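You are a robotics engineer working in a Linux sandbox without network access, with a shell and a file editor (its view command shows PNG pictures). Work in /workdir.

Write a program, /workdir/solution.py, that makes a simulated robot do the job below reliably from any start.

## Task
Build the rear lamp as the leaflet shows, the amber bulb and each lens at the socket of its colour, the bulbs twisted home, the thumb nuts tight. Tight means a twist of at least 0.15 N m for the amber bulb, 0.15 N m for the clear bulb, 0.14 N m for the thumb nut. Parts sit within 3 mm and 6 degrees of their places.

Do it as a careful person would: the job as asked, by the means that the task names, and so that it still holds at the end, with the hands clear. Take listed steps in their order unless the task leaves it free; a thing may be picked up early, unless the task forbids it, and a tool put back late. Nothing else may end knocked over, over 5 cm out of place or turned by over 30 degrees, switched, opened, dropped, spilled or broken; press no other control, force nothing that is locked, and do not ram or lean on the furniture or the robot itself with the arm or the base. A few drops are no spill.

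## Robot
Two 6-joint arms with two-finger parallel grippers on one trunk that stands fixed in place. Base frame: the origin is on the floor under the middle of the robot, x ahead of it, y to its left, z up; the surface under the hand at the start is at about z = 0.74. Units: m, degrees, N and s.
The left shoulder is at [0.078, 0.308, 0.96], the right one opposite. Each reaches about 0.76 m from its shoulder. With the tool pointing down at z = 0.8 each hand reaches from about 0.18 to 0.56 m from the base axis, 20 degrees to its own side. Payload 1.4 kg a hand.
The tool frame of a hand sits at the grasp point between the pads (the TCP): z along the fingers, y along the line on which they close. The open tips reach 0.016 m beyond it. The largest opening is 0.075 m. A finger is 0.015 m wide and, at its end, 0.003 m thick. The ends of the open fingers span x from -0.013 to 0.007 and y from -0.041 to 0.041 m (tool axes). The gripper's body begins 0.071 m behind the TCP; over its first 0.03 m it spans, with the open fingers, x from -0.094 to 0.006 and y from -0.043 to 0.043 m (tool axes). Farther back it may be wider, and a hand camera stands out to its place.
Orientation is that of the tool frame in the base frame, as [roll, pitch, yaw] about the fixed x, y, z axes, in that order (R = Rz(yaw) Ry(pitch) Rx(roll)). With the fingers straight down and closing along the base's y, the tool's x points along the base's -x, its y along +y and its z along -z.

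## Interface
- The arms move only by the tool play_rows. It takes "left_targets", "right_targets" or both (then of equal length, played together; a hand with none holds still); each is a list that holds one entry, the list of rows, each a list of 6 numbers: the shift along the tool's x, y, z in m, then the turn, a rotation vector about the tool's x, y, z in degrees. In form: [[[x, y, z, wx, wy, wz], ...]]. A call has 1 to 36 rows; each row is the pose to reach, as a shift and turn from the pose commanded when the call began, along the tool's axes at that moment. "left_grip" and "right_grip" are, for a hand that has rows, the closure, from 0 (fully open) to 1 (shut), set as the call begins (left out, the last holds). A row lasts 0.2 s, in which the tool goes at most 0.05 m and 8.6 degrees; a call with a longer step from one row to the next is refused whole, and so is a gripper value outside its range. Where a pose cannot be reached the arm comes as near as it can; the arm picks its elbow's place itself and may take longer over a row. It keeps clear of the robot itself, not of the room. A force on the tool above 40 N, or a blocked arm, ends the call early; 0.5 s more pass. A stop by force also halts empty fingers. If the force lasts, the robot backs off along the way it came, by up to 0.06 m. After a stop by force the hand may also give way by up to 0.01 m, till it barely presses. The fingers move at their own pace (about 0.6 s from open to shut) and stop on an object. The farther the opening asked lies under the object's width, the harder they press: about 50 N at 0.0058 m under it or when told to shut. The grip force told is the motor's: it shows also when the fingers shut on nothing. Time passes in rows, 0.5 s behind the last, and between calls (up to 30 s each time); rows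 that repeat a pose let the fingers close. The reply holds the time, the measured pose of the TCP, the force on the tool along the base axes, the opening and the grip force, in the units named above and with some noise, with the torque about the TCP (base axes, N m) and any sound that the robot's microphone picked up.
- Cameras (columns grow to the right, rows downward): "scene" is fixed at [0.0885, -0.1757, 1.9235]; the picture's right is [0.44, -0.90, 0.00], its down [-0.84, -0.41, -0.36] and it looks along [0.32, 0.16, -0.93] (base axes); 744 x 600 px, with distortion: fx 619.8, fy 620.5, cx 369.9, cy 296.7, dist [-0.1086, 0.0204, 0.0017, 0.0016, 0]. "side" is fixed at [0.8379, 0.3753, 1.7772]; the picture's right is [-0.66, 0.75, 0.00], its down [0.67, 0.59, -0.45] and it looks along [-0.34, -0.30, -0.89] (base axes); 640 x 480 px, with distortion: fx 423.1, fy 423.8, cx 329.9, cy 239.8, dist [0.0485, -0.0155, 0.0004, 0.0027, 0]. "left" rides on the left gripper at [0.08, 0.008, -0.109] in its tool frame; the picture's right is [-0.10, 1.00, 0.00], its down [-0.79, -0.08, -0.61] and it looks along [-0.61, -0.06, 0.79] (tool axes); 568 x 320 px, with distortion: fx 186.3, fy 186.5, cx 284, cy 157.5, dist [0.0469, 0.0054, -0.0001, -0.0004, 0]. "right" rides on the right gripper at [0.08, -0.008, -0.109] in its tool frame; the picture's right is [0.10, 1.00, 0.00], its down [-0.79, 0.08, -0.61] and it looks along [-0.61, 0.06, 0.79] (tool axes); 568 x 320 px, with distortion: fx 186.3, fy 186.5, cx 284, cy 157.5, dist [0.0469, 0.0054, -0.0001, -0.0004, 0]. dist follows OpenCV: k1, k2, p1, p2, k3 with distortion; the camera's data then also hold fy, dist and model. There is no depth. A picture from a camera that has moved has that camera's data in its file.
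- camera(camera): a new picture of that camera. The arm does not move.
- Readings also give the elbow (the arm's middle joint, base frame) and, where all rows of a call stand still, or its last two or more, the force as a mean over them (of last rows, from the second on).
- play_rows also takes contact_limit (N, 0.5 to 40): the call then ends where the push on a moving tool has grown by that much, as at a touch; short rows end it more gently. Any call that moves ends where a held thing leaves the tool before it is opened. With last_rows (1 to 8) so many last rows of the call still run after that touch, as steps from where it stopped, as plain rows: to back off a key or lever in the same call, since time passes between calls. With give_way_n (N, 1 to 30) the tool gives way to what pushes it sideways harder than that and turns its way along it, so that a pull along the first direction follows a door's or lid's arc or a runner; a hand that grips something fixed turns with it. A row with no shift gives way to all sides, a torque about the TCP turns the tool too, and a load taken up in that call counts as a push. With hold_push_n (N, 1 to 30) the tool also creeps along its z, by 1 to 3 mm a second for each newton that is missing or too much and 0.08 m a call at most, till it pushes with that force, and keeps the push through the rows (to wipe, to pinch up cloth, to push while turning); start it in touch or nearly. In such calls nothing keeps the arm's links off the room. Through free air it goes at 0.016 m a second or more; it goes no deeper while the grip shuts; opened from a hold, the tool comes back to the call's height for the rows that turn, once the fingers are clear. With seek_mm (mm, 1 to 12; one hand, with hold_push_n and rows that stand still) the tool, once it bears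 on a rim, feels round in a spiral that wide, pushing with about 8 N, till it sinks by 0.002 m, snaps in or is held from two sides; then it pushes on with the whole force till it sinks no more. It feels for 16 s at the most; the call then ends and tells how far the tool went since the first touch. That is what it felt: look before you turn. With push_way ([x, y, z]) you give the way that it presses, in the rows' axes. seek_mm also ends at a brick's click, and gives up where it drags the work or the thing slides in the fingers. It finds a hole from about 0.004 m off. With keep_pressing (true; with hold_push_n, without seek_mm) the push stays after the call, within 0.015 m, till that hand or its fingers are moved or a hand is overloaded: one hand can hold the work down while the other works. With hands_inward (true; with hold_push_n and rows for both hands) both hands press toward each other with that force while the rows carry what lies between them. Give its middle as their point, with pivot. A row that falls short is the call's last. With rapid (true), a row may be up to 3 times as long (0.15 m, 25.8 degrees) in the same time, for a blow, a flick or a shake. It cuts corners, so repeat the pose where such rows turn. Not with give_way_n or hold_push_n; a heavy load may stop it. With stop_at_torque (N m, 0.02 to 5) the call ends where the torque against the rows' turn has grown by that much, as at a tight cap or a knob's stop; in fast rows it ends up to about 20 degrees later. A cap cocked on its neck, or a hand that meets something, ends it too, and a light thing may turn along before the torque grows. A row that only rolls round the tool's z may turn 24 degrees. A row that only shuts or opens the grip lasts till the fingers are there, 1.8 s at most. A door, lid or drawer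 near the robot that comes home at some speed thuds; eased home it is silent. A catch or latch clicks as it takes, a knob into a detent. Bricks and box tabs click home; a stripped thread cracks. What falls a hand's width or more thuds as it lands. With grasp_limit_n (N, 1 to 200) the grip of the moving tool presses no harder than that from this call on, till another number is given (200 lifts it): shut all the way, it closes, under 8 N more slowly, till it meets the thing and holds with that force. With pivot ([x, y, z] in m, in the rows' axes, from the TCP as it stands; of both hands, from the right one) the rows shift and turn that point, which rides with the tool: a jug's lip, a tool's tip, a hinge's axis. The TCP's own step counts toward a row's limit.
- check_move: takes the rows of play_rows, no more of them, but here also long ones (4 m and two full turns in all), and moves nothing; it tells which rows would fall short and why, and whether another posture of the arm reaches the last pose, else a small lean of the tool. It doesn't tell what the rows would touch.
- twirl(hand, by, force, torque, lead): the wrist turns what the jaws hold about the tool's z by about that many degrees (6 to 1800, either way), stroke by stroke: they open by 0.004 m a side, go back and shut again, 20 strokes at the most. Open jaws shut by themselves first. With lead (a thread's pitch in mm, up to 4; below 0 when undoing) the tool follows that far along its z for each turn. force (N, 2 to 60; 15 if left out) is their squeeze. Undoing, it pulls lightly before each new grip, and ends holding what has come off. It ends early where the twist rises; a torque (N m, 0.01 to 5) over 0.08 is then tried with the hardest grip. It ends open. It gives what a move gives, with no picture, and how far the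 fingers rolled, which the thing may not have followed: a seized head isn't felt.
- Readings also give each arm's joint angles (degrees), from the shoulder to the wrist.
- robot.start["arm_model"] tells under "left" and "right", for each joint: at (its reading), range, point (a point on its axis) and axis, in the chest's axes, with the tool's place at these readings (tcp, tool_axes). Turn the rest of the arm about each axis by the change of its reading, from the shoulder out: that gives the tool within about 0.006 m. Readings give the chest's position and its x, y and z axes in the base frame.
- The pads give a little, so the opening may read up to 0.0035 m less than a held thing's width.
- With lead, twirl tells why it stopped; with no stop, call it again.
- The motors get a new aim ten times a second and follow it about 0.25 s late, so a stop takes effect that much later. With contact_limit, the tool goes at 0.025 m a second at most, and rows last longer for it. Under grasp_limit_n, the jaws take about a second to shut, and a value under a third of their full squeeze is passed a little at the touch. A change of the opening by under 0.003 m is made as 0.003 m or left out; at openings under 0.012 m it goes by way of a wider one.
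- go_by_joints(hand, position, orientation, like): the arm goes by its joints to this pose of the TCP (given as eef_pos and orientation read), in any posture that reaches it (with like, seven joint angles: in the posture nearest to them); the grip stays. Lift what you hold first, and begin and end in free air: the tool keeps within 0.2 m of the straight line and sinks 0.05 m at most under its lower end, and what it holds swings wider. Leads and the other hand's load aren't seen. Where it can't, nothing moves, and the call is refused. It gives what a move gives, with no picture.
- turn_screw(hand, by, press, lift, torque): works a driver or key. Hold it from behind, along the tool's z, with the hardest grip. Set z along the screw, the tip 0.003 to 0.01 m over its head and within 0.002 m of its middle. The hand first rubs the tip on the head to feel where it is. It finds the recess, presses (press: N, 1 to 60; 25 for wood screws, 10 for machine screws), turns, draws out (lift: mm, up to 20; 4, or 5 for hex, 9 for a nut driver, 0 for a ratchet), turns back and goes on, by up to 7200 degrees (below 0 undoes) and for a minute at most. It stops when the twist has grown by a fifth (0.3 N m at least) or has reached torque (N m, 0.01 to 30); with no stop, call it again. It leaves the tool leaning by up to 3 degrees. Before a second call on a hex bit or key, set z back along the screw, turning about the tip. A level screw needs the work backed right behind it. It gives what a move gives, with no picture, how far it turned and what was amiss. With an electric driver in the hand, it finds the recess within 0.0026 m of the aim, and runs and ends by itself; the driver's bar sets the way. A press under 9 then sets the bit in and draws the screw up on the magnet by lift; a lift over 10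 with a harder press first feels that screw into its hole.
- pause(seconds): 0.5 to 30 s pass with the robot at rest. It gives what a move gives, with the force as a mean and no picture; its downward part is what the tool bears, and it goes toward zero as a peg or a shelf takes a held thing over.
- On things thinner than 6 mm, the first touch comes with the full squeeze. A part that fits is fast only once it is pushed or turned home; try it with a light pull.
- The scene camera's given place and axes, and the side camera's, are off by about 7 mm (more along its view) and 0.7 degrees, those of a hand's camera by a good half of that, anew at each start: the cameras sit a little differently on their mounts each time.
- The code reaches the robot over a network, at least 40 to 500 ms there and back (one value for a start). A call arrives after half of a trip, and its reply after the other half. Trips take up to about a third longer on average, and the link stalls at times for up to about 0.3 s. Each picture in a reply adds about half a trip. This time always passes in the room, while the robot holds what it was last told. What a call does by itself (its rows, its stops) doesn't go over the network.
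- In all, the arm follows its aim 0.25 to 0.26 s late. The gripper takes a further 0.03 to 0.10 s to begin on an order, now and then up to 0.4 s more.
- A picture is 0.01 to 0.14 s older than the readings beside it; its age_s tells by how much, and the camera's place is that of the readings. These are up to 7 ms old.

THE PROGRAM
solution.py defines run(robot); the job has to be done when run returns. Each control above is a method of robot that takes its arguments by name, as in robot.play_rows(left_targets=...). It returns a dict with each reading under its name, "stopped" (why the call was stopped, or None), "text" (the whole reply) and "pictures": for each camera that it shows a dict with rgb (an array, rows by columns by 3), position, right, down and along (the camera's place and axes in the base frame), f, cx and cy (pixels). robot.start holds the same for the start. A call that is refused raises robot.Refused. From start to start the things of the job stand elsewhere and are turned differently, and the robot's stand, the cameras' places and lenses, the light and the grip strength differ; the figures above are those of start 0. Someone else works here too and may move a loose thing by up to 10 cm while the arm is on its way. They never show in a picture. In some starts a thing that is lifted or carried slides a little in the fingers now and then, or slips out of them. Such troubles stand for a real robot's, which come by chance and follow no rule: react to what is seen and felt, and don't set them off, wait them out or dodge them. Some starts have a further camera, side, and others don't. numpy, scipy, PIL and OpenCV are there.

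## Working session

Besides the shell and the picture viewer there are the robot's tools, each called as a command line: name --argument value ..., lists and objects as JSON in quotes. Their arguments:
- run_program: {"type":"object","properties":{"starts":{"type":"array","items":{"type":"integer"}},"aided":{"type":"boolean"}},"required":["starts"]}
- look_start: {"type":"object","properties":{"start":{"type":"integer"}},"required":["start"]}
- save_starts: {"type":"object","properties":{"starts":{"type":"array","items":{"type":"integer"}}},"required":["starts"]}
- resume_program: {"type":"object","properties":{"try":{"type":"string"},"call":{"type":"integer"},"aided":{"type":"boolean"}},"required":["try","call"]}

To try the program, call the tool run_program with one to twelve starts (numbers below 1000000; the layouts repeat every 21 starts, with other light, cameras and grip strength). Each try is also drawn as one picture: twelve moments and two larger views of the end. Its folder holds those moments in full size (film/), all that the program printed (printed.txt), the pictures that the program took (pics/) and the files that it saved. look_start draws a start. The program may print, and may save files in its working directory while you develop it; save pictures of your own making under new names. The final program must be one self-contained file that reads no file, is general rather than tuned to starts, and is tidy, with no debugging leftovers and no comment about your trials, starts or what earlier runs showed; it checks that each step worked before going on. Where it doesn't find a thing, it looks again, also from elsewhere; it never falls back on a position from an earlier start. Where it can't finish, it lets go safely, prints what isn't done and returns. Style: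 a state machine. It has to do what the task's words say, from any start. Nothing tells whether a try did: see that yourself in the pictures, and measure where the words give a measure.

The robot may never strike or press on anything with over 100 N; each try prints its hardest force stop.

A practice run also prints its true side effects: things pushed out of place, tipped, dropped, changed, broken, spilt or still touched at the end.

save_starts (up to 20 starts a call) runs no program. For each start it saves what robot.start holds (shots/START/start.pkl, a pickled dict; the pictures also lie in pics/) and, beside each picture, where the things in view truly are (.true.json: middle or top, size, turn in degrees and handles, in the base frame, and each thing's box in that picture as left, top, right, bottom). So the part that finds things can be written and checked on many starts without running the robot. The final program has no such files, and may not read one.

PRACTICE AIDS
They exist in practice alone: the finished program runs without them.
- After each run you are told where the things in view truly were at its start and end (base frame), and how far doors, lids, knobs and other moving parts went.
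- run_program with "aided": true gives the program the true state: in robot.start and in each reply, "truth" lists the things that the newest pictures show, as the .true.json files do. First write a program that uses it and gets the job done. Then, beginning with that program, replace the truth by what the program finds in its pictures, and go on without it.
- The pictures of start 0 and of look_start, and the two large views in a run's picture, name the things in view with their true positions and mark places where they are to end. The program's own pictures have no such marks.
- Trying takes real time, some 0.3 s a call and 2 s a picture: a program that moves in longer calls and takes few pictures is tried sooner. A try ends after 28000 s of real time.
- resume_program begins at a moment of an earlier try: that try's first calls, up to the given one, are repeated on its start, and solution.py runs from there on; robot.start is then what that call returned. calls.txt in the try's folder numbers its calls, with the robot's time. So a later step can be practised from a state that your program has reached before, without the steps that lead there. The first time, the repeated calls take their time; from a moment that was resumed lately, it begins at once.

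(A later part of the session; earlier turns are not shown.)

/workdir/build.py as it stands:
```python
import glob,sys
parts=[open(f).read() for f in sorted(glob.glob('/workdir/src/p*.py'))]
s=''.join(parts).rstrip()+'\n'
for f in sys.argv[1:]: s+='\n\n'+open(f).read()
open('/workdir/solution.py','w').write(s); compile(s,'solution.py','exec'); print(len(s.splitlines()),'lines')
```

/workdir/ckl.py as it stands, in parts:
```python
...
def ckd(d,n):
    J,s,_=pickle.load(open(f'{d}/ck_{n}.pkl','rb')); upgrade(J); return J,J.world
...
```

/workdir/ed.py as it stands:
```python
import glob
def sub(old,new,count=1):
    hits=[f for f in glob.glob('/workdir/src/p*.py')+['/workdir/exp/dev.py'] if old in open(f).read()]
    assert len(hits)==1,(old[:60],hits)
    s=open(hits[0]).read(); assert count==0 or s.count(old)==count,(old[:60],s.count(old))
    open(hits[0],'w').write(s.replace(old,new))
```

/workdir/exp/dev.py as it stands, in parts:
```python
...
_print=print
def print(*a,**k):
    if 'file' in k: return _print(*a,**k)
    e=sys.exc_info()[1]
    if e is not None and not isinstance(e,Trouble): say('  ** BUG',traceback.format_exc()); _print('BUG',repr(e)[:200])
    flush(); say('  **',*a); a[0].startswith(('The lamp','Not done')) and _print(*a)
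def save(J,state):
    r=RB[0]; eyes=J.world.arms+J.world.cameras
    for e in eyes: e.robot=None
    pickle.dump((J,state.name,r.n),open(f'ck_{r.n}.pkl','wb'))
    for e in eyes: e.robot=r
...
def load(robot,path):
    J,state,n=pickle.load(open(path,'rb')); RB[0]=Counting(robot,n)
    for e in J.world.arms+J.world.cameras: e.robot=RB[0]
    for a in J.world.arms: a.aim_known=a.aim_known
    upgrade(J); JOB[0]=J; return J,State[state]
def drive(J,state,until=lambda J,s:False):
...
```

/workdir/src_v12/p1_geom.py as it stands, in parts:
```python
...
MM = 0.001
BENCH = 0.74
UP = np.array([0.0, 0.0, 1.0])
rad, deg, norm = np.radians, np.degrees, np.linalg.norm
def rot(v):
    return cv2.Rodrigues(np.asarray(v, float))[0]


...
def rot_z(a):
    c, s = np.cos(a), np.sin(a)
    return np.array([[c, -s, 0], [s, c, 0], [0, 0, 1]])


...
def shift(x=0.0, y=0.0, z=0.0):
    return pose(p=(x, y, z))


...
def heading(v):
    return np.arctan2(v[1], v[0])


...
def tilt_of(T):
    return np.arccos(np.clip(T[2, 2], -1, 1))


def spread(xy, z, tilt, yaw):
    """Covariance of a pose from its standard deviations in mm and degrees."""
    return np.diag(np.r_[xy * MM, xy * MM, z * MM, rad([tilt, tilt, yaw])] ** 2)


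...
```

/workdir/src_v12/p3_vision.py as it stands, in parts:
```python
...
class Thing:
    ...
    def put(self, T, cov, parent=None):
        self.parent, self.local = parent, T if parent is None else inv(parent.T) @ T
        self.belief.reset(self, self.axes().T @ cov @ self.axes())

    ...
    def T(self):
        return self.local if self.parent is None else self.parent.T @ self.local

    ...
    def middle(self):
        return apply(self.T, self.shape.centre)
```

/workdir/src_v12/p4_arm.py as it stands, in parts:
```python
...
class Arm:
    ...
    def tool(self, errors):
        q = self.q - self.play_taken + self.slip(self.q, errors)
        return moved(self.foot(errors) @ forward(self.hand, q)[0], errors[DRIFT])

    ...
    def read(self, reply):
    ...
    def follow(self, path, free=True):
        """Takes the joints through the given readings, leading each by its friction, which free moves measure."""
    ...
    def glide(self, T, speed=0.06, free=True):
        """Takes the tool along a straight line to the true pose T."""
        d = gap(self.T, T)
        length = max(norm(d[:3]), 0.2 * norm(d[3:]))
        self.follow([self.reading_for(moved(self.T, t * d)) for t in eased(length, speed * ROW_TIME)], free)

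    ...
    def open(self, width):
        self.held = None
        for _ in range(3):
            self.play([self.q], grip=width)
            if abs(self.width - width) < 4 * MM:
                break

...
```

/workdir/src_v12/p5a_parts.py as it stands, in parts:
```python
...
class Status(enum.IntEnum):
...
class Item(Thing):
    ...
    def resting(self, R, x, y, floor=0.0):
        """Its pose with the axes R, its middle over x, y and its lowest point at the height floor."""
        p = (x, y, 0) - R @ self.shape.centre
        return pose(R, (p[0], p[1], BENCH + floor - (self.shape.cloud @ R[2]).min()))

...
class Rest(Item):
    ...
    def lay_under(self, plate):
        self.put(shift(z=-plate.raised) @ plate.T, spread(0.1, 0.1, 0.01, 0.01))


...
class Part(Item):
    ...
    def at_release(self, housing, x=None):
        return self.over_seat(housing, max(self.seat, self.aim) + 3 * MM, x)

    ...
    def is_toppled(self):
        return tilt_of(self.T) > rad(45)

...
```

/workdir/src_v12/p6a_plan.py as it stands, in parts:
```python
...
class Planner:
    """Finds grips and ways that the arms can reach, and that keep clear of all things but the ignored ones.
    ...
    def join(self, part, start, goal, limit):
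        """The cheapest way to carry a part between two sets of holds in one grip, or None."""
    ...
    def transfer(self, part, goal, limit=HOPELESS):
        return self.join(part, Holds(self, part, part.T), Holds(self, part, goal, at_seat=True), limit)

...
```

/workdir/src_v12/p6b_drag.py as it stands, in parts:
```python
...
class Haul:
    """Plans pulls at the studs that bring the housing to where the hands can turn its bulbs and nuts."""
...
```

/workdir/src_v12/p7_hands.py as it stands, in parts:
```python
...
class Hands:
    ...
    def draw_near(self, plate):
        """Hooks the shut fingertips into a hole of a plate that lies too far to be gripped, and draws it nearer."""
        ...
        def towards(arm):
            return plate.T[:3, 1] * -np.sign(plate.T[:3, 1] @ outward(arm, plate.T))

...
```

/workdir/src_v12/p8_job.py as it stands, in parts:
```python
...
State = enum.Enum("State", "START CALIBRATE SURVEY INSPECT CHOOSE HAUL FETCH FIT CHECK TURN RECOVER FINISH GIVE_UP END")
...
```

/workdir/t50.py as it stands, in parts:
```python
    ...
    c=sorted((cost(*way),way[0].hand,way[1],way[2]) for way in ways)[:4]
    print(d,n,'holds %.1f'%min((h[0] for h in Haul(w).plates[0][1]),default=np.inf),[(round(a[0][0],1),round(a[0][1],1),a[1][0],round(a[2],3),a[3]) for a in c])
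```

View /workdir/v/m.jpg

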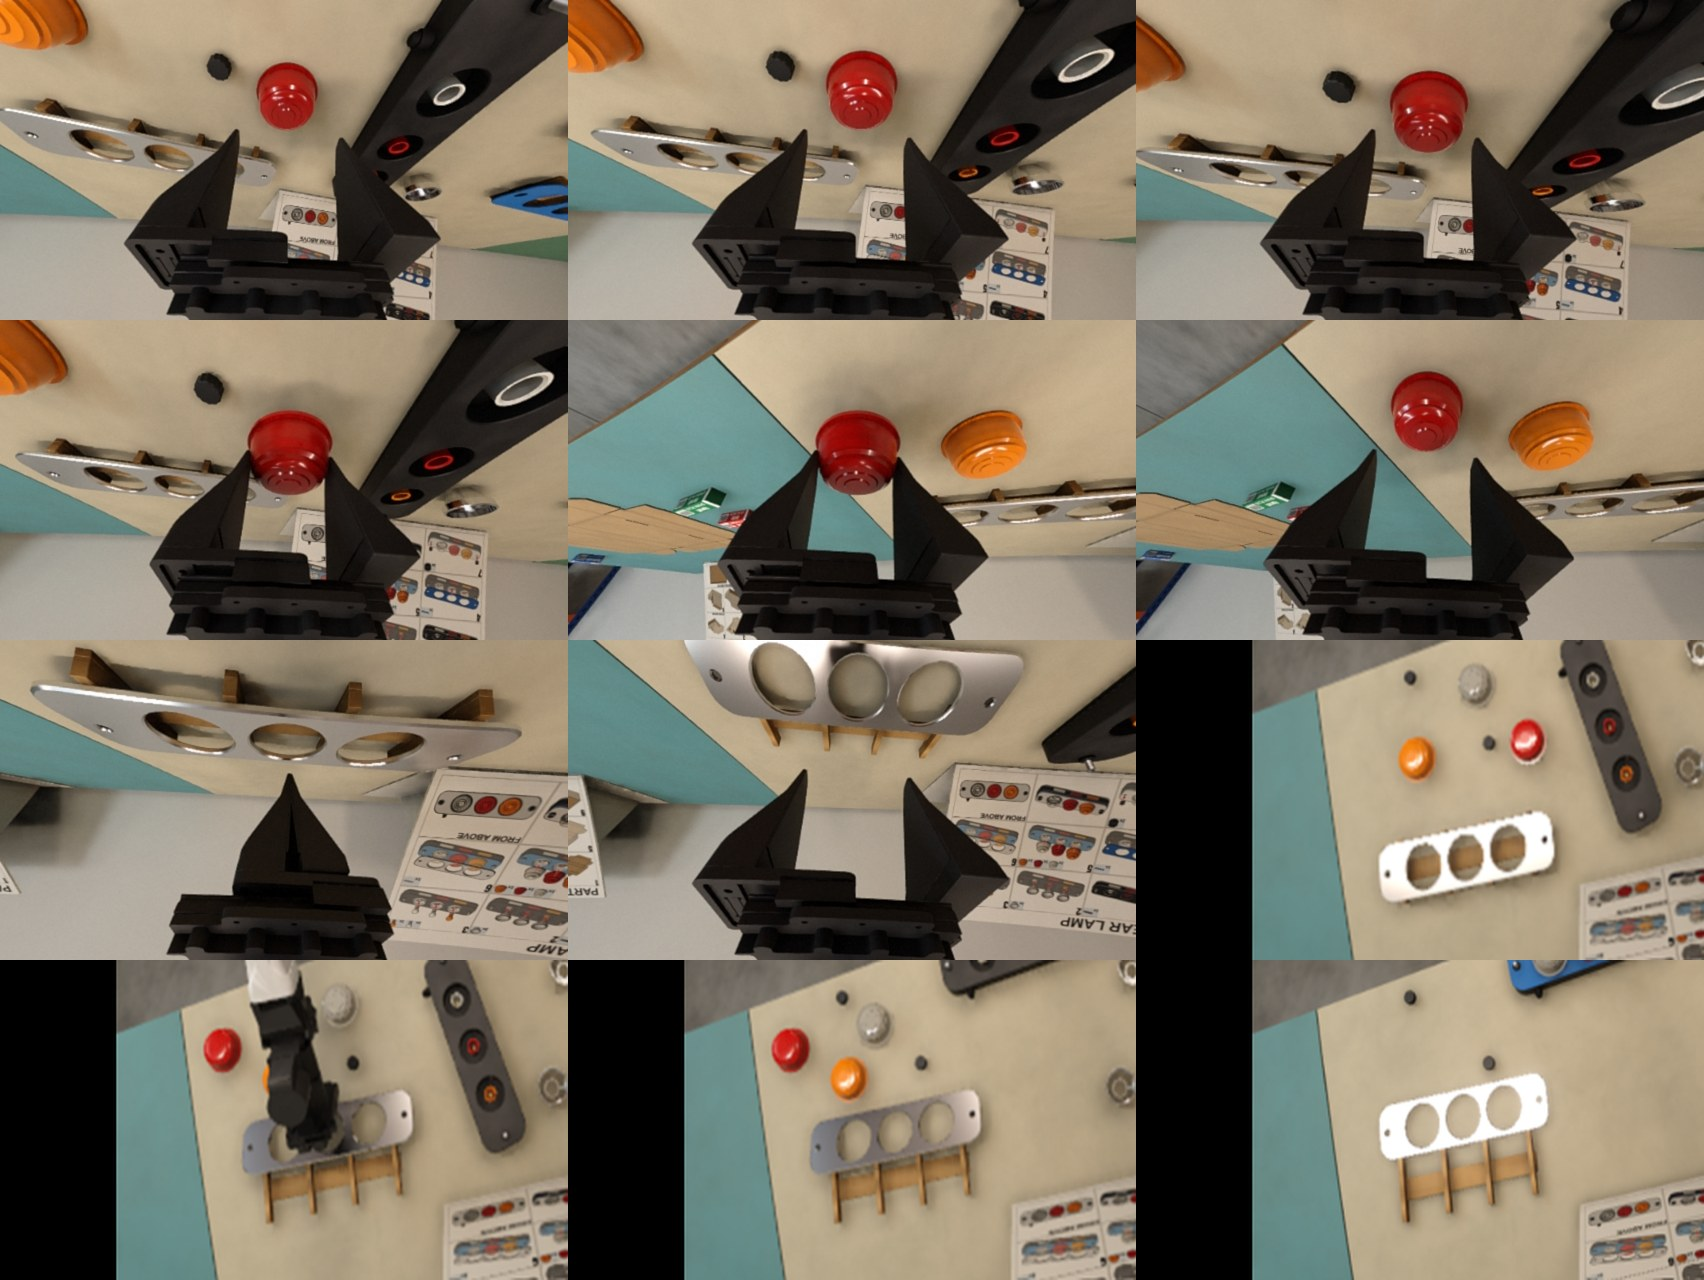

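```bash
cd /workdir; python3 - <<'EOF'
from PIL import Image, ImageDraw
import glob
W,H=560,280
ds=['094_start306','095_start408','094_start303','094_start299','095_start404','095_start403']
M=Image.new('RGB',(W*2,H*len(ds)))
for j,d in enumerate(ds):
    fs=sorted(glob.glob('runs/'+d+'/film/*.png'))
    for i,f in enumerate((fs[0],fs[-1])):
        im=Image.open(f).convert('RGB'); w,h=im.size
        c=im.crop((int(.1*w),int(.35*h),int(.9*w),int(.98*h))).resize((W,H),Image.LANCZOS); ImageDraw.Draw(c).text((4,4),d); M.paste(c,(i*W,j*H))
M.save('v/m.jpg',quality=88)
EOF
grep -h "pick bezel\|pick seal" runs/09[234]_*/log.txt | awk '{print $2, $0}' | sed 's/  */ /g' | cut -c1-110 | sort | awk '{for(i=1;i<=NF;i++) if($i=="cost") printf "%s:%s/%s ", substr($1,1,1), $(i+1), $(i+5)}'; echo; for d in runs/09[234]_* runs/087_*; do s=$(grep -m1 -o "pick bezel \[[^]]*\]" $d/log.txt); echo -n "${d#runs/} $s; "; done | fold -w 200
```

```text
b:4.8/12 b:3.8/18 b:4.9/27 b:3.6/12 b:8.5/36 b:7.7/33 b:14.9/42 b:6.9/30 b:10.0/39 b:7.0/33 b:7.7/33 b:7.7/33 b:8.3/36 b:7.0/33 b:8.4/33 b:6.6/33 b:10.3/39 b:6.8/33 b:7.2/33 b:7.6/33 b:8.3/36 b:12.4/39 b:8.0/36 b:9.2/36 b:9.3/36 b:16.6/51 b:9.9/39 b:9.8/39 b:9.9/39 b:10.9/39 b:11.9/42 b:11.7/42 b:13.5/42 b:15.3/48 b:14.6/48 b:17.5/48 s:5.7/36 s:6.8/27 s:2.7/12 s:2.8/18 s:3.1/21 s:6.0/33 s:6.6/33 s:6.6/33 s:6.2/33 s:6.6/33 s:5.4/33 s:7.6/36 s:8.5/36 s:7.5/36 s:7.8/36 s:7.5/36 s:6.9/36 s:9.9/39 s:9.1/39 s:8.3/39 s:9.4/42 s:9.7/42 s:9.7/42 s:9.2/39 s:9.5/42 s:9.8/42 s:9.1/39 s:9.9/42 s:9.2/39 s:9.7/42 s:9.4/42 s:17.5/48 s:9.8/42 s:11.3/45 s:13.8/48 s:17.4/51 s:11.8/45 s:11.8/45 s:17.9/51 s:12.1/45 s:14.7/48 
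092_start233 pick bezel [ 697.7 -320.3  759. ]; 092_start236 pick bezel [ 614.8 -375.8  754.1]; 092_start239 pick bezel [ 606.1 -386.7  759.7]; 092_start240 pick bezel [ 733.6 -376.2  757.2]; 092_star
t242 pick bezel [ 673.2 -269.   759.1]; 092_start243 pick bezel [ 707.  -387.7  759.4]; 092_start244 pick bezel [ 666.4 -283.   759.4]; 092_start245 pick bezel [ 668.1 -379.9  759.5]; 092_start246 pic
k bezel [ 668.8 -197.7  758.6]; 092_start247 pick bezel [ 703.8 -390.1  759.5]; 092_start249 pick bezel [ 683.7 -280.6  758.8]; 092_start251 pick bezel [ 689.8 -306.7  759. ]; 093_start254 pick bezel 
[ 698.2 -329.1  759. ]; 093_start257 pick bezel [ 667.4 -382.   758.9]; 093_start261 pick bezel [ 706.3 -374.   759.5]; 093_start263 pick bezel [ 671.3 -273.4  759.2]; 093_start264 pick bezel [ 703.  
-385.5  759.7]; 093_start266 pick bezel [ 669.1 -384.8  759. ]; 093_start267 pick bezel [ 668.9 -197.7  759.2]; 093_start272 pick bezel [ 688.4 -303.1  759.9]; 093_start278 ; 093_start284 pick bezel [
 674.7 -274.5  759.1]; 093_start287 pick bezel [ 663.9 -386.3  759.1]; 093_start288 pick bezel [ 664.8 -197.   758.7]; 094_start294 pick bezel [ 582.7 -370.1  759.6]; 094_start296 pick bezel [ 698.8 -
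326.   759.4]; 094_start297 pick bezel [ 549.1 -369.1  759.4]; 094_start299 pick bezel [ 670.  -385.   759.2]; 094_start301 pick bezel [ 692.3 -195.1  759.4]; 094_start303 pick bezel [ 718.8 -370.6  7
60.2]; 094_start305 pick bezel [ 672.1 -279.6  759. ]; 094_start306 pick bezel [ 677.4 -380.   759.3]; 094_start308 pick bezel [ 671.9 -379.1  759. ]; 094_start309 pick bezel [ 670.6 -201.   758.2]; 0
94_start314 pick bezel [ 688.4 -306.1  759.1]; 094_start320 pick bezel [ 668.5 -382.1  758.8]; 087_start105 pick bezel [ 583.7 -367.7  759.7]; 087_start106 pick bezel [ 691.8 -392.2  759.2]; 087_start
108 pick bezel [ 558.4 -368.2  759.5]; 087_start109 pick bezel [ 704.5 -481.   760.1]; 087_start111 pick bezel [ 645.  -378.2  760. ]; 087_start112 pick bezel [ 688.5 -182.5  759.1]; 087_start115 pick
 bezel [ 573.9 -463.8  759.5]; 087_start116 pick bezel [ 672.6 -272.7  759.6]; 087_start120 pick bezel [ 670.  -200.6  758.8]; 087_start122 pick bezel [ 591.5 -369.4  759.5]; 087_start124 pick bezel [
 702.3 -378.5  760.5]; 087_start141 pick bezel [ 669.1 -197.1  758.4]; 
```

View /workdir/v/m.jpg

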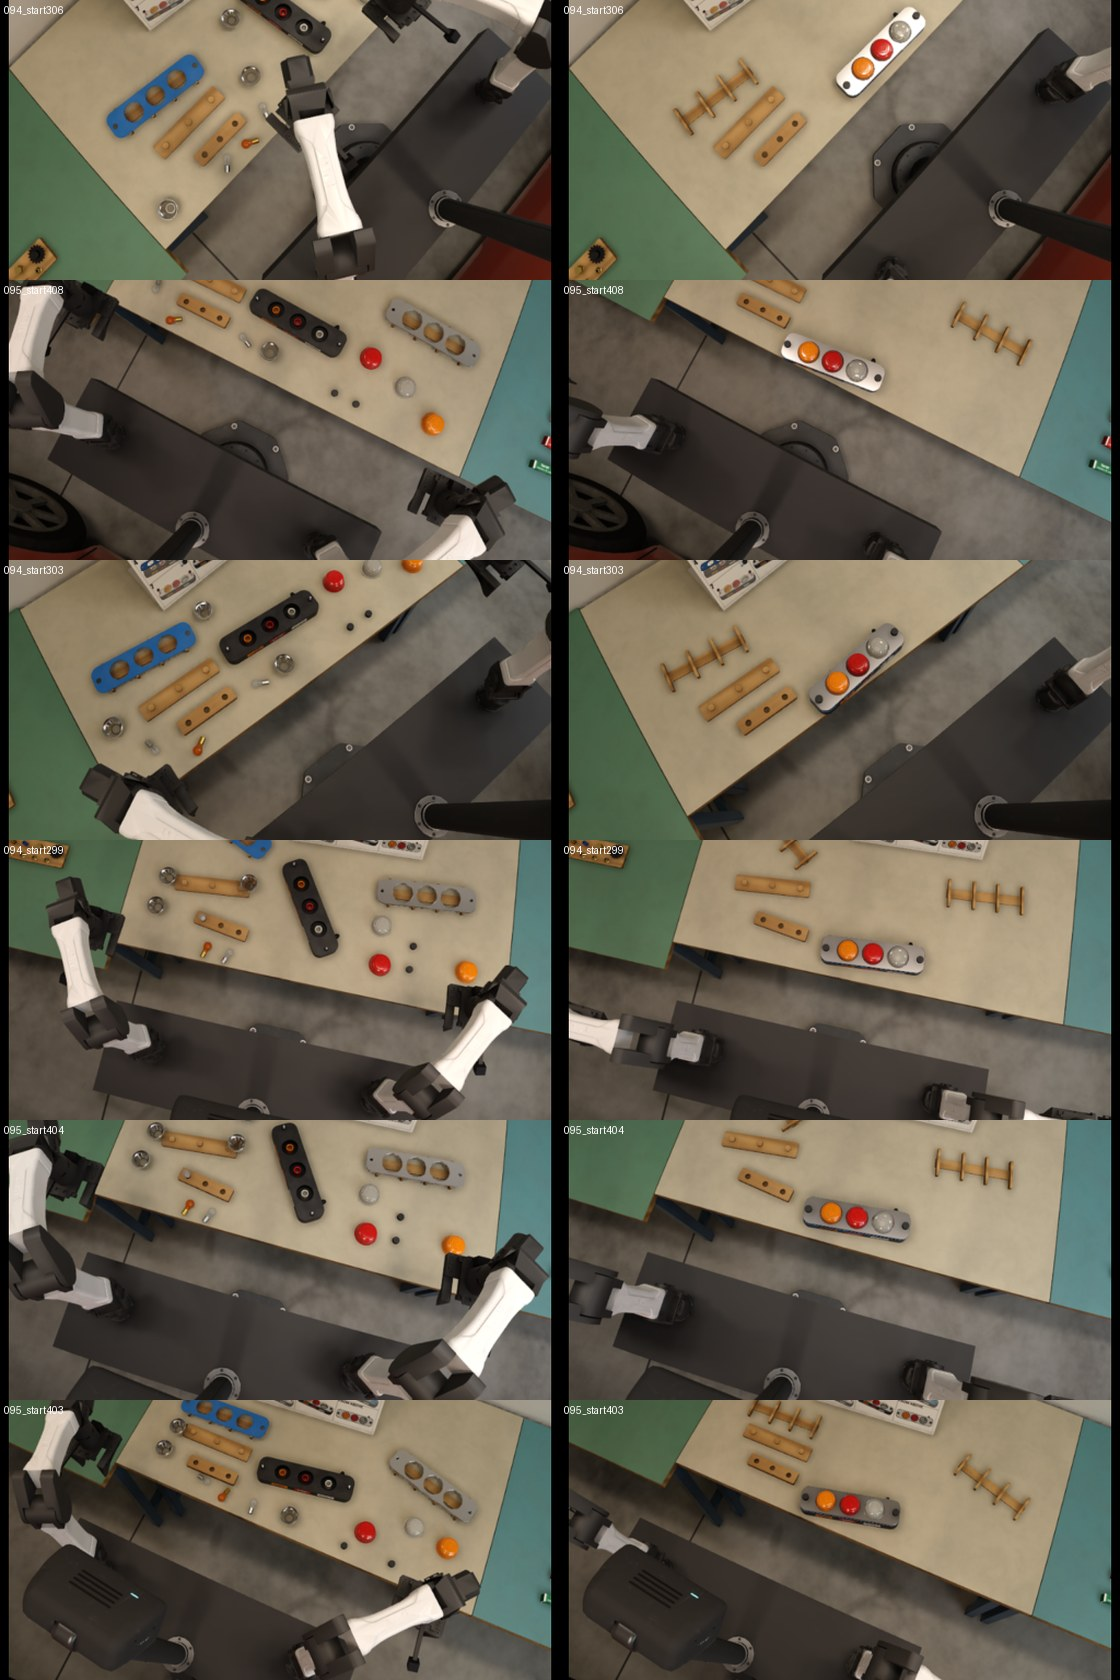

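```bash
cd /workdir; cat > t52.py <<'EOF'
from ckl import *
for d in sorted(glob.glob('runs/09[234]_*')+glob.glob('runs/087_*')):
    L=open(d+'/log.txt').read()
    ns=[int(x) for x in re.findall(r'^(?:HAUL|FETCH) [\w ]+ @(\d+)',L,re.M)]
    prev=None; out=[]
    for n in ns:
        try: J,w=ckd(d,n)
        except Exception: continue
        cur={p.name:(p.moves,p.middle()*1e3,deg(tilt_of(p.T)),p.parent is None) for p in (w.seal,w.bezel)}
        if prev:
            for k in cur:
                if cur[k][0]>prev[k][0] and cur[k][3]: out.append('%s#%d@%d x%.0f d%.0f z%.0f t%.0f'%(k,cur[k][0],n,prev[k][1][0],norm(cur[k][1][:2]-prev[k][1][:2]),cur[k][1][2],cur[k][2]))
        prev=cur
    if out: print(d[5:],int(d.split('start')[1])%21,' | '.join(out))
EOF
timeout 300 python3 t52.py; sed -n 28,75p src/p5b_world.py; grep -n "def expect" -A16 src/p7_hands.py; grep -n "rests" src/p*.py
```

```text
092_start236 5 seal#1@145 x770 d24 z758 t0 | seal#2@155 x748 d23 z758 t0 | bezel#1@842 x672 d58 z754 t14
093_start257 5 seal#1@80 x769 d15 z758 t0 | seal#2@94 x755 d24 z758 t0
093_start261 9 bezel#1@81 x730 d26 z760 t0
093_start278 5 seal#1@69 x775 d24 z758 t0 | seal#2@81 x753 d28 z758 t0
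094_start299 5 seal#1@67 x772 d15 z758 t0 | seal#2@77 x757 d15 z758 t0 | seal#3@87 x744 d24 z758 t0
094_start306 12 bezel#1@65 x711 d35 z760 t0
094_start320 5 seal#1@91 x774 d15 z758 t0 | seal#2@101 x760 d14 z758 t0 | seal#3@111 x747 d22 z758 t0 | seal#4@441 x729 d25 z758 t0
        """The free places along the housing that a part may go to."""
        sockets = self.housing.sockets
        if not sockets:
            return []
        if isinstance(part, Plate):
            return [0.0]
        if isinstance(part, Lens) or isinstance(part, Bulb) and part.colour == "amber":
            return [sockets[part.colour]]
        places = {Nut: STUDS, Bulb: (sockets["red"], sockets["clear"])}.get(type(part), SOCKETS)
        taken = [t.seat_x for t in self.small_parts if type(t) is type(part) and t.status >= Status.SEATED]
        return [x for x in places if x not in taken]

    def tick_off(self, part):
        part.status = Status.DONE
        if not part.most_turn:
            self.housing.fitted.append(part)

    @staticmethod
    def doubt(part, weight=1):
        """A part may not be in its seat after all, and has to be looked for. Doubts that weigh four are for good."""
        part.put(part.T, spread(5, 3, 3, 3))
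        part.status = Status.LOST if isinstance(part, Plate) else Status.SPOTTED
        part.fallen, part.nudges = True, part.nudges + weight

    def dismiss(self, item):
        """A thing is not where it seemed to be. A small one is looked for elsewhere, and at times once more where
        it was first missed."""
        item.status, item.fumbles = Status.LOST, 0
        if item in self.small_parts:
            self.false_hits.append((item.name, item.cloud()))
            item.missed_at += (item.T,)
            if len(item.missed_at) % 4 == 0:
                item.put(item.missed_at[0], spread(8, 1, 1, 3))
                item.status = Status.SPOTTED

    def note_fall(self, part):
        """A dropped part may have knocked others on. It is lost, unless it is a small one over a broad thing."""
        for other in self.small_parts:
            if other.status == Status.KNOWN and norm((other.middle() - part.middle())[:2]) < 0.1 + part.shape.radius:
                other.status = Status.SPOTTED
        floor = self.floors(part)[-1]
        part.put(part.resting(rot_z(heading(part.T[:3, 0])), *part.middle()[:2], floor), spread(8, 1, 1, 3))
        part.status, part.fallen = Status.SPOTTED if floor and part in self.small_parts else Status.LOST, True

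    def notice_seated(self, part):
        """Takes a part as seated that is found in a free seat or near enough to be rubbed in, unless that failed."""
        near = 0.025 if part.may_be_rubbed() else 6 * MM if part.most_turn else SEAT_TOLERANCE
        for x in self.seats(part) if part.nudges < max(4, part.most_nudges) else ():
45:    def expect(self, item):
46-        """Looks at a thing that has to be in view, if need be also from higher up, and gives the picture."""
47-        for _ in range(2):
48-            item.loosen(spread(0.4, 0.02, 0.02, 0.15))
49-            view = self.world.look(self.arm, item)
50-            if self.world.identify(self.arm, view, item):
51-                return view
52-            self.rise()
53-        item.status = Status.SPOTTED
54-        raise Trouble(f"the {item.name} is not where it was")
55-
56-    def see_held(self, view):
57-        """Fits the held part to a picture, where it was gripped or, if it has slid in the fingers, near there."""
58-        arm, part = self.arm, self.arm.held
59-        carry = lever(part.T[:3, 3] - apply(arm.T, PADS)) @ part.axes()
60-        slide = carry @ np.diag(np.r_[np.array([3, 0.3, 3]) * MM, rad([1, 4, 1]) * part.swivel] ** 2) @ carry.T
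61-        part.loosen(slide / 40)
src/p5b_world.py:21:        self.rests, self.false_hits, self.mishaps, self.edges = {}, [], [], None
src/p5b_world.py:25:        return [t for t in self.items + list(self.rests.values()) if t.status > Status.LOST and t not in ignore]
src/p7_hands.py:167:            goals = [self.world.rests[part].T @ shift(0, y * MM, part.raised) for y in (0, 20, -20)]
src/p7_hands.py:409:        self.world.rests[plate].lay_under(plate)
src/p8_job.py:61:        w.rests = {plate: Rest(w.belief, plate) for plate in (w.seal, w.bezel) if plate.status > Status.LOST}
```

```bash
cd /workdir; sed -n 160,225p src/p5a_parts.py; sed -n 158,185p src/p7_hands.py; cat > t53.py <<'EOF'
from ckl import *
for name,x,roll,lay,fallen in (('lean',.640,14,1,0),('lean',.640,14,0,0),('lean',.640,14,0,1),('lean',.650,14,0,0),('lean',.630,14,0,0),('flat',.621,0,0,0),('flat',.621,0,0,1),('flat',.621,0,1,1),('flat',.65,0,2,1),('flat',.68,0,2,1)):
    J,w=ckd('runs/094_start306',561); b=w.bezel; r=w.rests[b]
    r.put(shift(0.029 if lay<2 else .15,-0.004,0)@r.T,spread(.1,.1,.01,.01))
    R=rot_z(heading(b.T[:3,0])); s=np.sign(R[0,1])
    b.put(b.resting(R@rot((rad(roll*s),0,0)),x,-.377),spread(1,1,1,1)); b.fallen=bool(fallen)
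    if lay==1: r.lay_under(b)
    goal=b.at_release(w.housing,0.0); out=[]
    for lenient in (False,True):
        way=Planner(w,b,lenient=lenient).transfer(b,goal); out.append(way and round(way.cost,1))
    print(name,x,'lay',lay,'fallen',fallen,'z%.0f'%(b.middle()[2]*1e3),'n',b.T[:3,2].round(2),out,'holds %.1f'%min((h[0] for h in Haul(w).plates[0][1]),default=np.inf))
EOF
python3 t53.py
```

```text
class Part(Item):
    """A loose part of the lamp. Heights are those of its foot over the bench, when it is over its seat: it hovers
    for a last look, is caught at the mouth if it is off, which is felt for at the probes, and is aimed down to aim.
    presses are points to rub it in by. One that is tippy or may have fallen can lie in more ways."""
    headings, spins = turns(1), ALL_ROUND
    tippy, side_tilt, steady_tilt = False, 90, 20
    rescue_grips, swivel, details = [], 2, []
    presses, rub, most_nudges, catch = (), 0.0, 0, 2.5 * MM
    in_hand, in_seat = spread(1.2, 0.8, 1.5, 1.5), spread(0.8, 0.6, 1, 0.1)
    seat_x, most_turn, turned, pressed = 0.0, 0, 0.0, False
    nudges, fumbles, moves, missed_at = 0, 0, 0, ()

    @property
    def grips(self):
        return self.usual_grips + (self.rescue_grips if self.fallen or self.is_toppled() else [])

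    def features(self):
        return self.pieces() + [(shape, np.eye(4)) for shape in self.details]

    def may_be_rubbed(self):
        return self.nudges < self.most_nudges

    def over_seat(self, housing, height, x=None):
        return housing.T @ shift(self.seat_x if x is None else x, 0, height)

    def at_release(self, housing, x=None):
        return self.over_seat(housing, max(self.seat, self.aim) + 3 * MM, x)

    def upright(self, x, y, floor=0.0):
        return self.resting(np.eye(3), x, y, floor)

    def on_side(self, x, y, count, floor=0.0, least_tilt=0):
        return [self.resting(R @ rot_y(rad(max(self.side_tilt, least_tilt))), x, y, floor) for R in turns(count)]

    def is_toppled(self):
        return tilt_of(self.T) > rad(45)

    def righted(self, T):
        """The nearest pose on the bench from which it can be let go into its usual stance."""
        back = rot(unit(np.cross(T[:3, 2], UP)) * max(tilt_of(T) - rad(self.steady_tilt), 0))
        return self.resting(back @ T[:3, :3], *apply(T, self.shape.centre)[:2])

    def stance(self, T, cov, handicap):
        carry = lever(T[:3, 3] - apply(T, self.shape.centre))
        return Stance(T, carry @ cov @ carry.T, handicap)

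    def stances(self, world):
        x, y, _ = self.middle()
        floors = world.floors(self)
        found = [self.stance(self.upright(x, y, floor), spread(7, 0.3, 0.2, 0.1), 0.03) for floor in floors]
        if world.may_lean(self):
            found.append(self.stance(self.upright(x, y, floors[-1]), spread(7, 5, 9, 0.1), 0.1))
        for floor in floors if self.fallen or self.tippy else ():
            found += [self.stance(T, spread(7, 1, 3, 12), 0.05) for T in self.on_side(x, y, 12, floor)]
            found.append(self.stance(self.resting(rot_y(np.pi), x, y, floor), spread(7, 0.3, 0.2, 0.1), 0.05))
        return found

    def stances_at_seats(self, world):
        """In each seat nearby, and caught on its way in."""
        found = []
        for x in world.seats(self):
            seat = self.over_seat(world.housing, self.seat, x)
            if norm(seat[:2, 3] - self.middle()[:2]) < 0.04:
                lean = min(15, deg(8 * MM / self.shape.radius))
                found += [Stance(seat, self.in_seat, 0.0),
        back = -unit(lens.T[:3, 2] * (1, 1, 0))
        arm.glide(shift(z=-4 * MM) @ arm.T, 0.03, free=False)
        arm.glide(moved(arm.T, np.r_[(45 * back - 20 * UP) * MM, 0.4 * np.cross(UP, arm.T[:3, 2])]), 0.03, free=False)

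    def put_aside(self):
        """Puts the held part down: a plate on its rest, any other at a free spot clear of the housing, at a pinch
        just as it hangs."""
        part, housing, as_held = self.arm.held, self.world.housing, []
        if isinstance(part, Plate):
            goals = [self.world.rests[part].T @ shift(0, y * MM, part.raised) for y in (0, 20, -20)]
        else:
            around = apply(housing.T, box((-200, 200), (-90, 90), (0, 0)))
            spots = Planner(self.world, part).free_spots(part, [around])
            spots.sort(key=lambda spot: spot[0] + 5 * norm(spot[1] - part.middle()[:2]))
            goals = [T for _, (x, y) in spots for T in part.set_downs(x, y)]
            as_held = [part.resting(part.T[:3, :3], x, y) for _, (x, y) in spots]
        options = (T for lenient in (False, True) for T in goals + as_held * lenient
                   if self.end_spin(T, lenient) is not None)
        self.set_down(next(options, goals[0]))

    def slide(self, T, offsets):
        """Slides the tool through those offsets from a pose that it can reach."""
        path = self.arm.reading_for(np.array([shift(*offset) for offset in offsets]) @ T)
        self.arm.follow([self.arm.q] + [q for q in path if not np.isnan(q).any()], free=False)

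    def stir(self, T, radius):
        """Slides the tool from a pose out to a circle, round it, and back."""
        a = np.linspace(0, 3 * np.pi, 16)[1:]
lean 0.64 lay 1 fallen 0 z753 n [-0.2  0.   1. ] [np.float64(3.9), np.float64(3.9)] holds 1.9
lean 0.64 lay 0 fallen 0 z753 n [-0.2  0.   1. ] [np.float64(3.9), np.float64(3.9)] holds 1.9
lean 0.64 lay 0 fallen 1 z753 n [-0.2  0.   1. ] [np.float64(2.9), np.float64(2.9)] holds 1.9
lean 0.65 lay 0 fallen 0 z753 n [-0.2  0.   1. ] [np.float64(3.9), np.float64(3.9)] holds 1.9
lean 0.63 lay 0 fallen 0 z753 n [-0.2  0.   1. ] [np.float64(3.9), np.float64(3.9)] holds 1.9
flat 0.621 lay 0 fallen 0 z743 n [0. 0. 1.] [None, None] holds inf
flat 0.621 lay 0 fallen 1 z743 n [0. 0. 1.] [np.float64(5.6), np.float64(5.6)] holds 5.3
flat 0.621 lay 1 fallen 1 z743 n [0. 0. 1.] [np.float64(5.6), np.float64(5.6)] holds 5.3
flat 0.65 lay 2 fallen 1 z743 n [0. 0. 1.] [np.float64(6.4), np.float64(6.4)] holds 5.7
flat 0.68 lay 2 fallen 1 z743 n [0. 0. 1.] [np.float64(9.5), np.float64(9.5)] holds 6.2
```

```bash
cd /workdir; cat > e_7.py <<'EOF'
from ed import sub
sub('''(self.rescue_grips if self.fallen or self.is_toppled() else [])''','''(self.rescue_grips if self.is_down() else [])''')
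sub('''        return tilt_of(self.T) > rad(45)

''','''        return tilt_of(self.T) > rad(45)

    def is_down(self):
        """Whether it may lie where the usual grips cannot get it."""
        return self.fallen or self.is_toppled()

''')
sub('''    """Is held by the web between two holes, and drops the last of its way, as the fingers cannot follow."""
''','''    """Is held by the web between two holes, and drops the last of its way, as the fingers cannot follow. It is drawn
    nearer in strokes of the length draw: short ones, unless it clings to its rest and takes that along."""
''')
sub('''    def stances(self, world):
        x, y, _ = self.middle()
        R = rot_z(heading(self.T[:3, 0]))
        level, leaning = [self.resting(R, x, y, self.raised)], [self.T]
        if self.fallen:
''','''    def is_down(self):
        return self.fallen or self.middle()[2] < BENCH + 0.7 * self.raised

    def stances(self, world):
        x, y, _ = self.middle()
        R = rot_z(heading(self.T[:3, 0]))
        level, leaning = [self.resting(R, x, y, self.raised)], [self.T]
        if self.is_down() or self.moves:
''')
sub('''    stuff, section = "blue", 1 * MM
''','''    stuff, section, draw, clings = "blue", 1 * MM, 50 * MM, True
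''')
sub('''    stuff, section = "grey", 4 * MM
''','''    stuff, section, draw, clings = "grey", 4 * MM, 33 * MM, False
''')
sub('''plate.moves < 6 and not plate.fallen:''','''plate.moves < 6 and not plate.is_down():''')
sub('''            end = shift(*towards(arm) * 55 * MM) @ tool(arm, x, pitch)''','''            end = shift(*towards(arm) * (plate.draw + 5 * MM)) @ tool(arm, x, pitch)''')
sub('''        for offset in (50 * back - 4 * UP, 40 * back):
            arm.glide(shift(*offset * MM) @ tool(*way), 0.03, free=False)
        plate.put(shift(*back * 20 * MM) @ plate.T, spread(10, 0.3, 0.2, 6))
''','''        for offset in (plate.draw * back - 4 * MM * UP, (plate.draw - 10 * MM) * back):
            arm.glide(shift(*offset) @ tool(*way), 0.03, free=False)
        plate.put(shift(*back * 0.4 * plate.draw) @ plate.T, spread(10, 0.3, 0.2, 6))
''')
sub('''        self.world.rests[plate].lay_under(plate)
''','''        if plate.clings:
            self.world.rests[plate].lay_under(plate)
''')
EOF
python3 e_7.py; awk 'length>120' src/p*.py; cat exp/y.py; grep -n "^def drive" -A32 exp/dev.py; grep -n "^def load" -A16 exp/dev.py; ls runs/095_start411/pics | tail -4; tail -50 runs/095_start411/calls.txt | awk '{printf "%s:%s:%s ", $1,$2,substr($4,1,3)}'
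```

```text
def run(robot):
    t=robot.start['time_s']
    CK='/workdir/runs/089_start209/ck_%d.pkl'%(216 if t<600 else 354)
    J,state=load(robot,CK)
    s0=J.setbacks
    drive(J,state,lambda J,s:s.name!='TURN')
131:def drive(J,state,until=lambda J,s:False):
132-    t0=time.time()
133-    try:
134-        while state is not State.END and not until(J,state):
135-            if state is not State.CHOOSE: save(J,state); say(f'{state.name} {J.item.name if J.item else ""} @{RB[0].n} t{RB[0].t:.0f}')
136-            state=J.step(state); flush()
137-    except Exception:
138-        say(traceback.format_exc()); _print(traceback.format_exc()[-600:])
139-    say('END',state.name,'calls',RB[0].n,'t',RB[0].t,'real',round(time.time()-t0),'cpu',round(time.process_time()),'setbacks',J.setbacks); _print('setbacks',J.setbacks)
140-def run(robot):
141-    RB[0]=Counting(robot); JOB[0]=J=Job(RB[0]); drive(J,State.START,UNTIL)
142-UNTIL=lambda J,s:RB[0].n>2600 or J.setbacks>14
143-wrap_(Hands,'leeway',lambda r,H,axis:say('  leeway',axis,'%.1f'%(r*1e3),'inH',apply(inv(H.world.housing.T),H.arm.held.T[:3,3])*1e3))
144-wrap_(Hands,'withdraw',lambda r,H,p:say('  withdraw',r,H.arm.force))
126:def load(robot,path):
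127-    J,state,n=pickle.load(open(path,'rb')); RB[0]=Counting(robot,n)
128-    for e in J.world.arms+J.world.cameras: e.robot=RB[0]
129-    for a in J.world.arms: a.aim_known=a.aim_known
130-    upgrade(J); JOB[0]=J; return J,State[state]
131-def drive(J,state,until=lambda J,s:False):
132-    t0=time.time()
133-    try:
134-        while state is not State.END and not until(J,state):
135-            if state is not State.CHOOSE: save(J,state); say(f'{state.name} {J.item.name if J.item else ""} @{RB[0].n} t{RB[0].t:.0f}')
136-            state=J.step(state); flush()
137-    except Exception:
138-        say(traceback.format_exc()); _print(traceback.format_exc()[-600:])
139-    say('END',state.name,'calls',RB[0].n,'t',RB[0].t,'real',round(time.time()-t0),'cpu',round(time.process_time()),'setbacks',J.setbacks); _print('setbacks',J.setbacks)
140-def run(robot):
141-    RB[0]=Counting(robot); JOB[0]=J=Job(RB[0]); drive(J,State.START,UNTIL)
142-UNTIL=lambda J,s:RB[0].n>2600 or J.setbacks>14
646_right.json
646_right.png
650_right.json
650_right.png
548:1100.5:pla 549:1102.6:pla 550:1103.5:pla 551:1105.2:pla 552:1105.3:cam 553:1106.9:pla 554:1107.8:pla 555:1108.7:pla 556:1112.8:pla 557:1113.0:cam 558:1115.5:pla 559:1116.9:pla 560:1120.0:pla 561:1120.2:cam 562:1122.1:pla 563:1124.2:pla 564:1128.3:pla 565:1128.5:cam 566:1131.0:pla 567:1131.9:pla 568:1132.8:pla 569:1135.9:pla 570:1136.1:cam 571:1139.3:pla 572:1142.0:pla 573:1143.6:pla 574:1145.7:pla 575:1147.0:pla 576:1148.5:pla 577:1148.7:cam 578:1151.2:pla 579:1153.3:pla 580:1154.3:pla 581:1155.4:pla 582:1156.5:pla 583:1157.5:pla 584:1160.2:pla 585:1160.4:cam 586:1162.7:pla 587:1164.8:pla 588:1168.7:pla 589:1168.8:cam 590:1171.0:pla 591:1173.1:pla 592:1175.6:pla 593:1175.8:cam 594:1178.0:pla 595:1180.2:pla 596:1181.0:pla 597:1186.3:pla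 
```

```bash
cd /workdir; cat > exp/y.py <<'EOF'
def run(robot):
    J,state=load(robot,'/workdir/runs/094_start306/ck_561.pkl')
    w=J.world; b=w.bezel
    b.draw=0.06
    for k in range(2):
        if not b.is_down():
            b.moves+=1
            try: J.hands.draw_near(b)
            except Trouble as e: _print('draw:',e)
            _print('after draw',(b.middle()*1e3).round(),round(deg(tilt_of(b.T))),b.is_down(),b.status.name)
    b.draw=0.033
    drive(J,State.CHOOSE,lambda J,s:b.status==Status.DONE or J.setbacks>8)
    _print(b.status.name)
EOF
python3 build.py exp/dev.py exp/y.py
```

```text
2982 lines
```

resume_program --try "094_start306" --call 561 --aided true

```text
start 306: the program ran to its end; ended at 1211 s after 66 calls; force stops 0; side effects: none; picture: runs/096_start306/film.png
truly, at the start (base frame, m): lamp housing middle [0.606, -0.104, 0.764], turned -173.0 degrees; reflector bowl middle [0.45, 0.501, 0.756], turned -88.0 degrees; amber lens middle [0.545, -0.444, 0.759], turned -135.0 degrees; reflector bowl middle [0.701, 0.019, 0.756], turned -122.0 degrees; red lens middle [0.578, -0.244, 0.759], turned -90.0 degrees; reflector bowl middle [0.543, 0.096, 0.756], turned -83.0 degrees; clear lens middle [0.468, -0.316, 0.759], turned -89.0 degrees; blue seal middle [0.696, 0.322, 0.758], turned -98.0 degrees; chrome bezel middle [0.706, -0.386, 0.76], turned -97.0 degrees; amber bulb middle [0.418, 0.225, 0.751], turned -179.0 degrees; clear bulb middle [0.45, 0.136, 0.751], turned 97.0 degrees; clear bulb middle [0.425, 0.307, 0.751], turned 73.0 degrees; thumb nut middle [0.561, -0.312, 0.747], turned 140.0 degrees; thumb nut middle [0.422, -0.432, 0.747], turned 2.0 degrees; bulb block middle [0.483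, 0.276, 0.748], turned -90.0 degrees; reflector block middle [0.578, 0.306, 0.747], turned -90.0 degrees
truly, at the end (base frame, m): lamp housing middle [0.454, -0.09, 0.764], turned -91.0 degrees; reflector bowl middle [0.449, -0.017, 0.764], turned -161.0 degrees; amber lens middle [0.45, -0.017, 0.791], turned -86.0 degrees; reflector bowl middle [0.446, -0.165, 0.764], turned 171.0 degrees; red lens middle [0.448, -0.091, 0.791], turned -11.0 degrees; reflector bowl middle [0.448, -0.091, 0.764], turned -106.0 degrees; clear lens middle [0.446, -0.164, 0.791], turned -110.0 degrees; blue seal middle [0.447, -0.09, 0.771], turned -91.0 degrees; chrome bezel middle [0.449, -0.091, 0.779], turned -91.0 degrees; amber bulb middle [0.449, -0.016, 0.777], turned 84.0 degrees; clear bulb middle [0.446, -0.164, 0.777], turned 163.0 degrees; clear bulb middle [0.448, -0.09, 0.777], turned 75.0 degrees; thumb nut middle [0.561, -0.312, 0.747], turned 140.0 degrees; thumb nut middle [0.422, -0.432, 0.747], turned 2.0 degrees; bulb block middle [0.483, 0.276, 0.748], turned -90.0 degrees; bezel rest middle [0.706, -0.386, 0.748], turned -97.0 degrees
after draw [ 637. -375.  752.] 14 False KNOWN
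after draw [ 616. -372.  743.] 0 True KNOWN
setbacks 0
DONE
```

```bash
cd /workdir; grep -n "truth" exp/dev.py | cut -c1-200 | head -8; grep -l "seal rest" runs/09*/* 2>/dev/null | head; python3 - <<'EOF'
from PIL import Image, ImageDraw
import glob
ds=['094_start320','094_start299','093_start257']
W,H=640,400
M=Image.new('RGB',(W*2,H*len(ds)))
for j,d in enumerate(ds):
    fs=sorted(glob.glob('runs/'+d+'/film/*.png'))
    for i,f in enumerate((fs[0],fs[-1])):
        im=Image.open(f).convert('RGB'); ImageDraw.Draw(im).text((4,4),d); M.paste(im,(i*W,j*H))
M.save('v/m.jpg',quality=90)
EOF
```

```text
11:    def __init__(s,robot,n=0): s.r,s.n,s.start,s.Refused,s.truth,s.t,s.last=robot,n,robot.start,robot.Refused,[],0,None
17:            if k=='camera': s.truth=r.get('truth') or []
29:    c=[u for u in RB[0].truth if u['name']==TN.get(t.name,t.name)]
```

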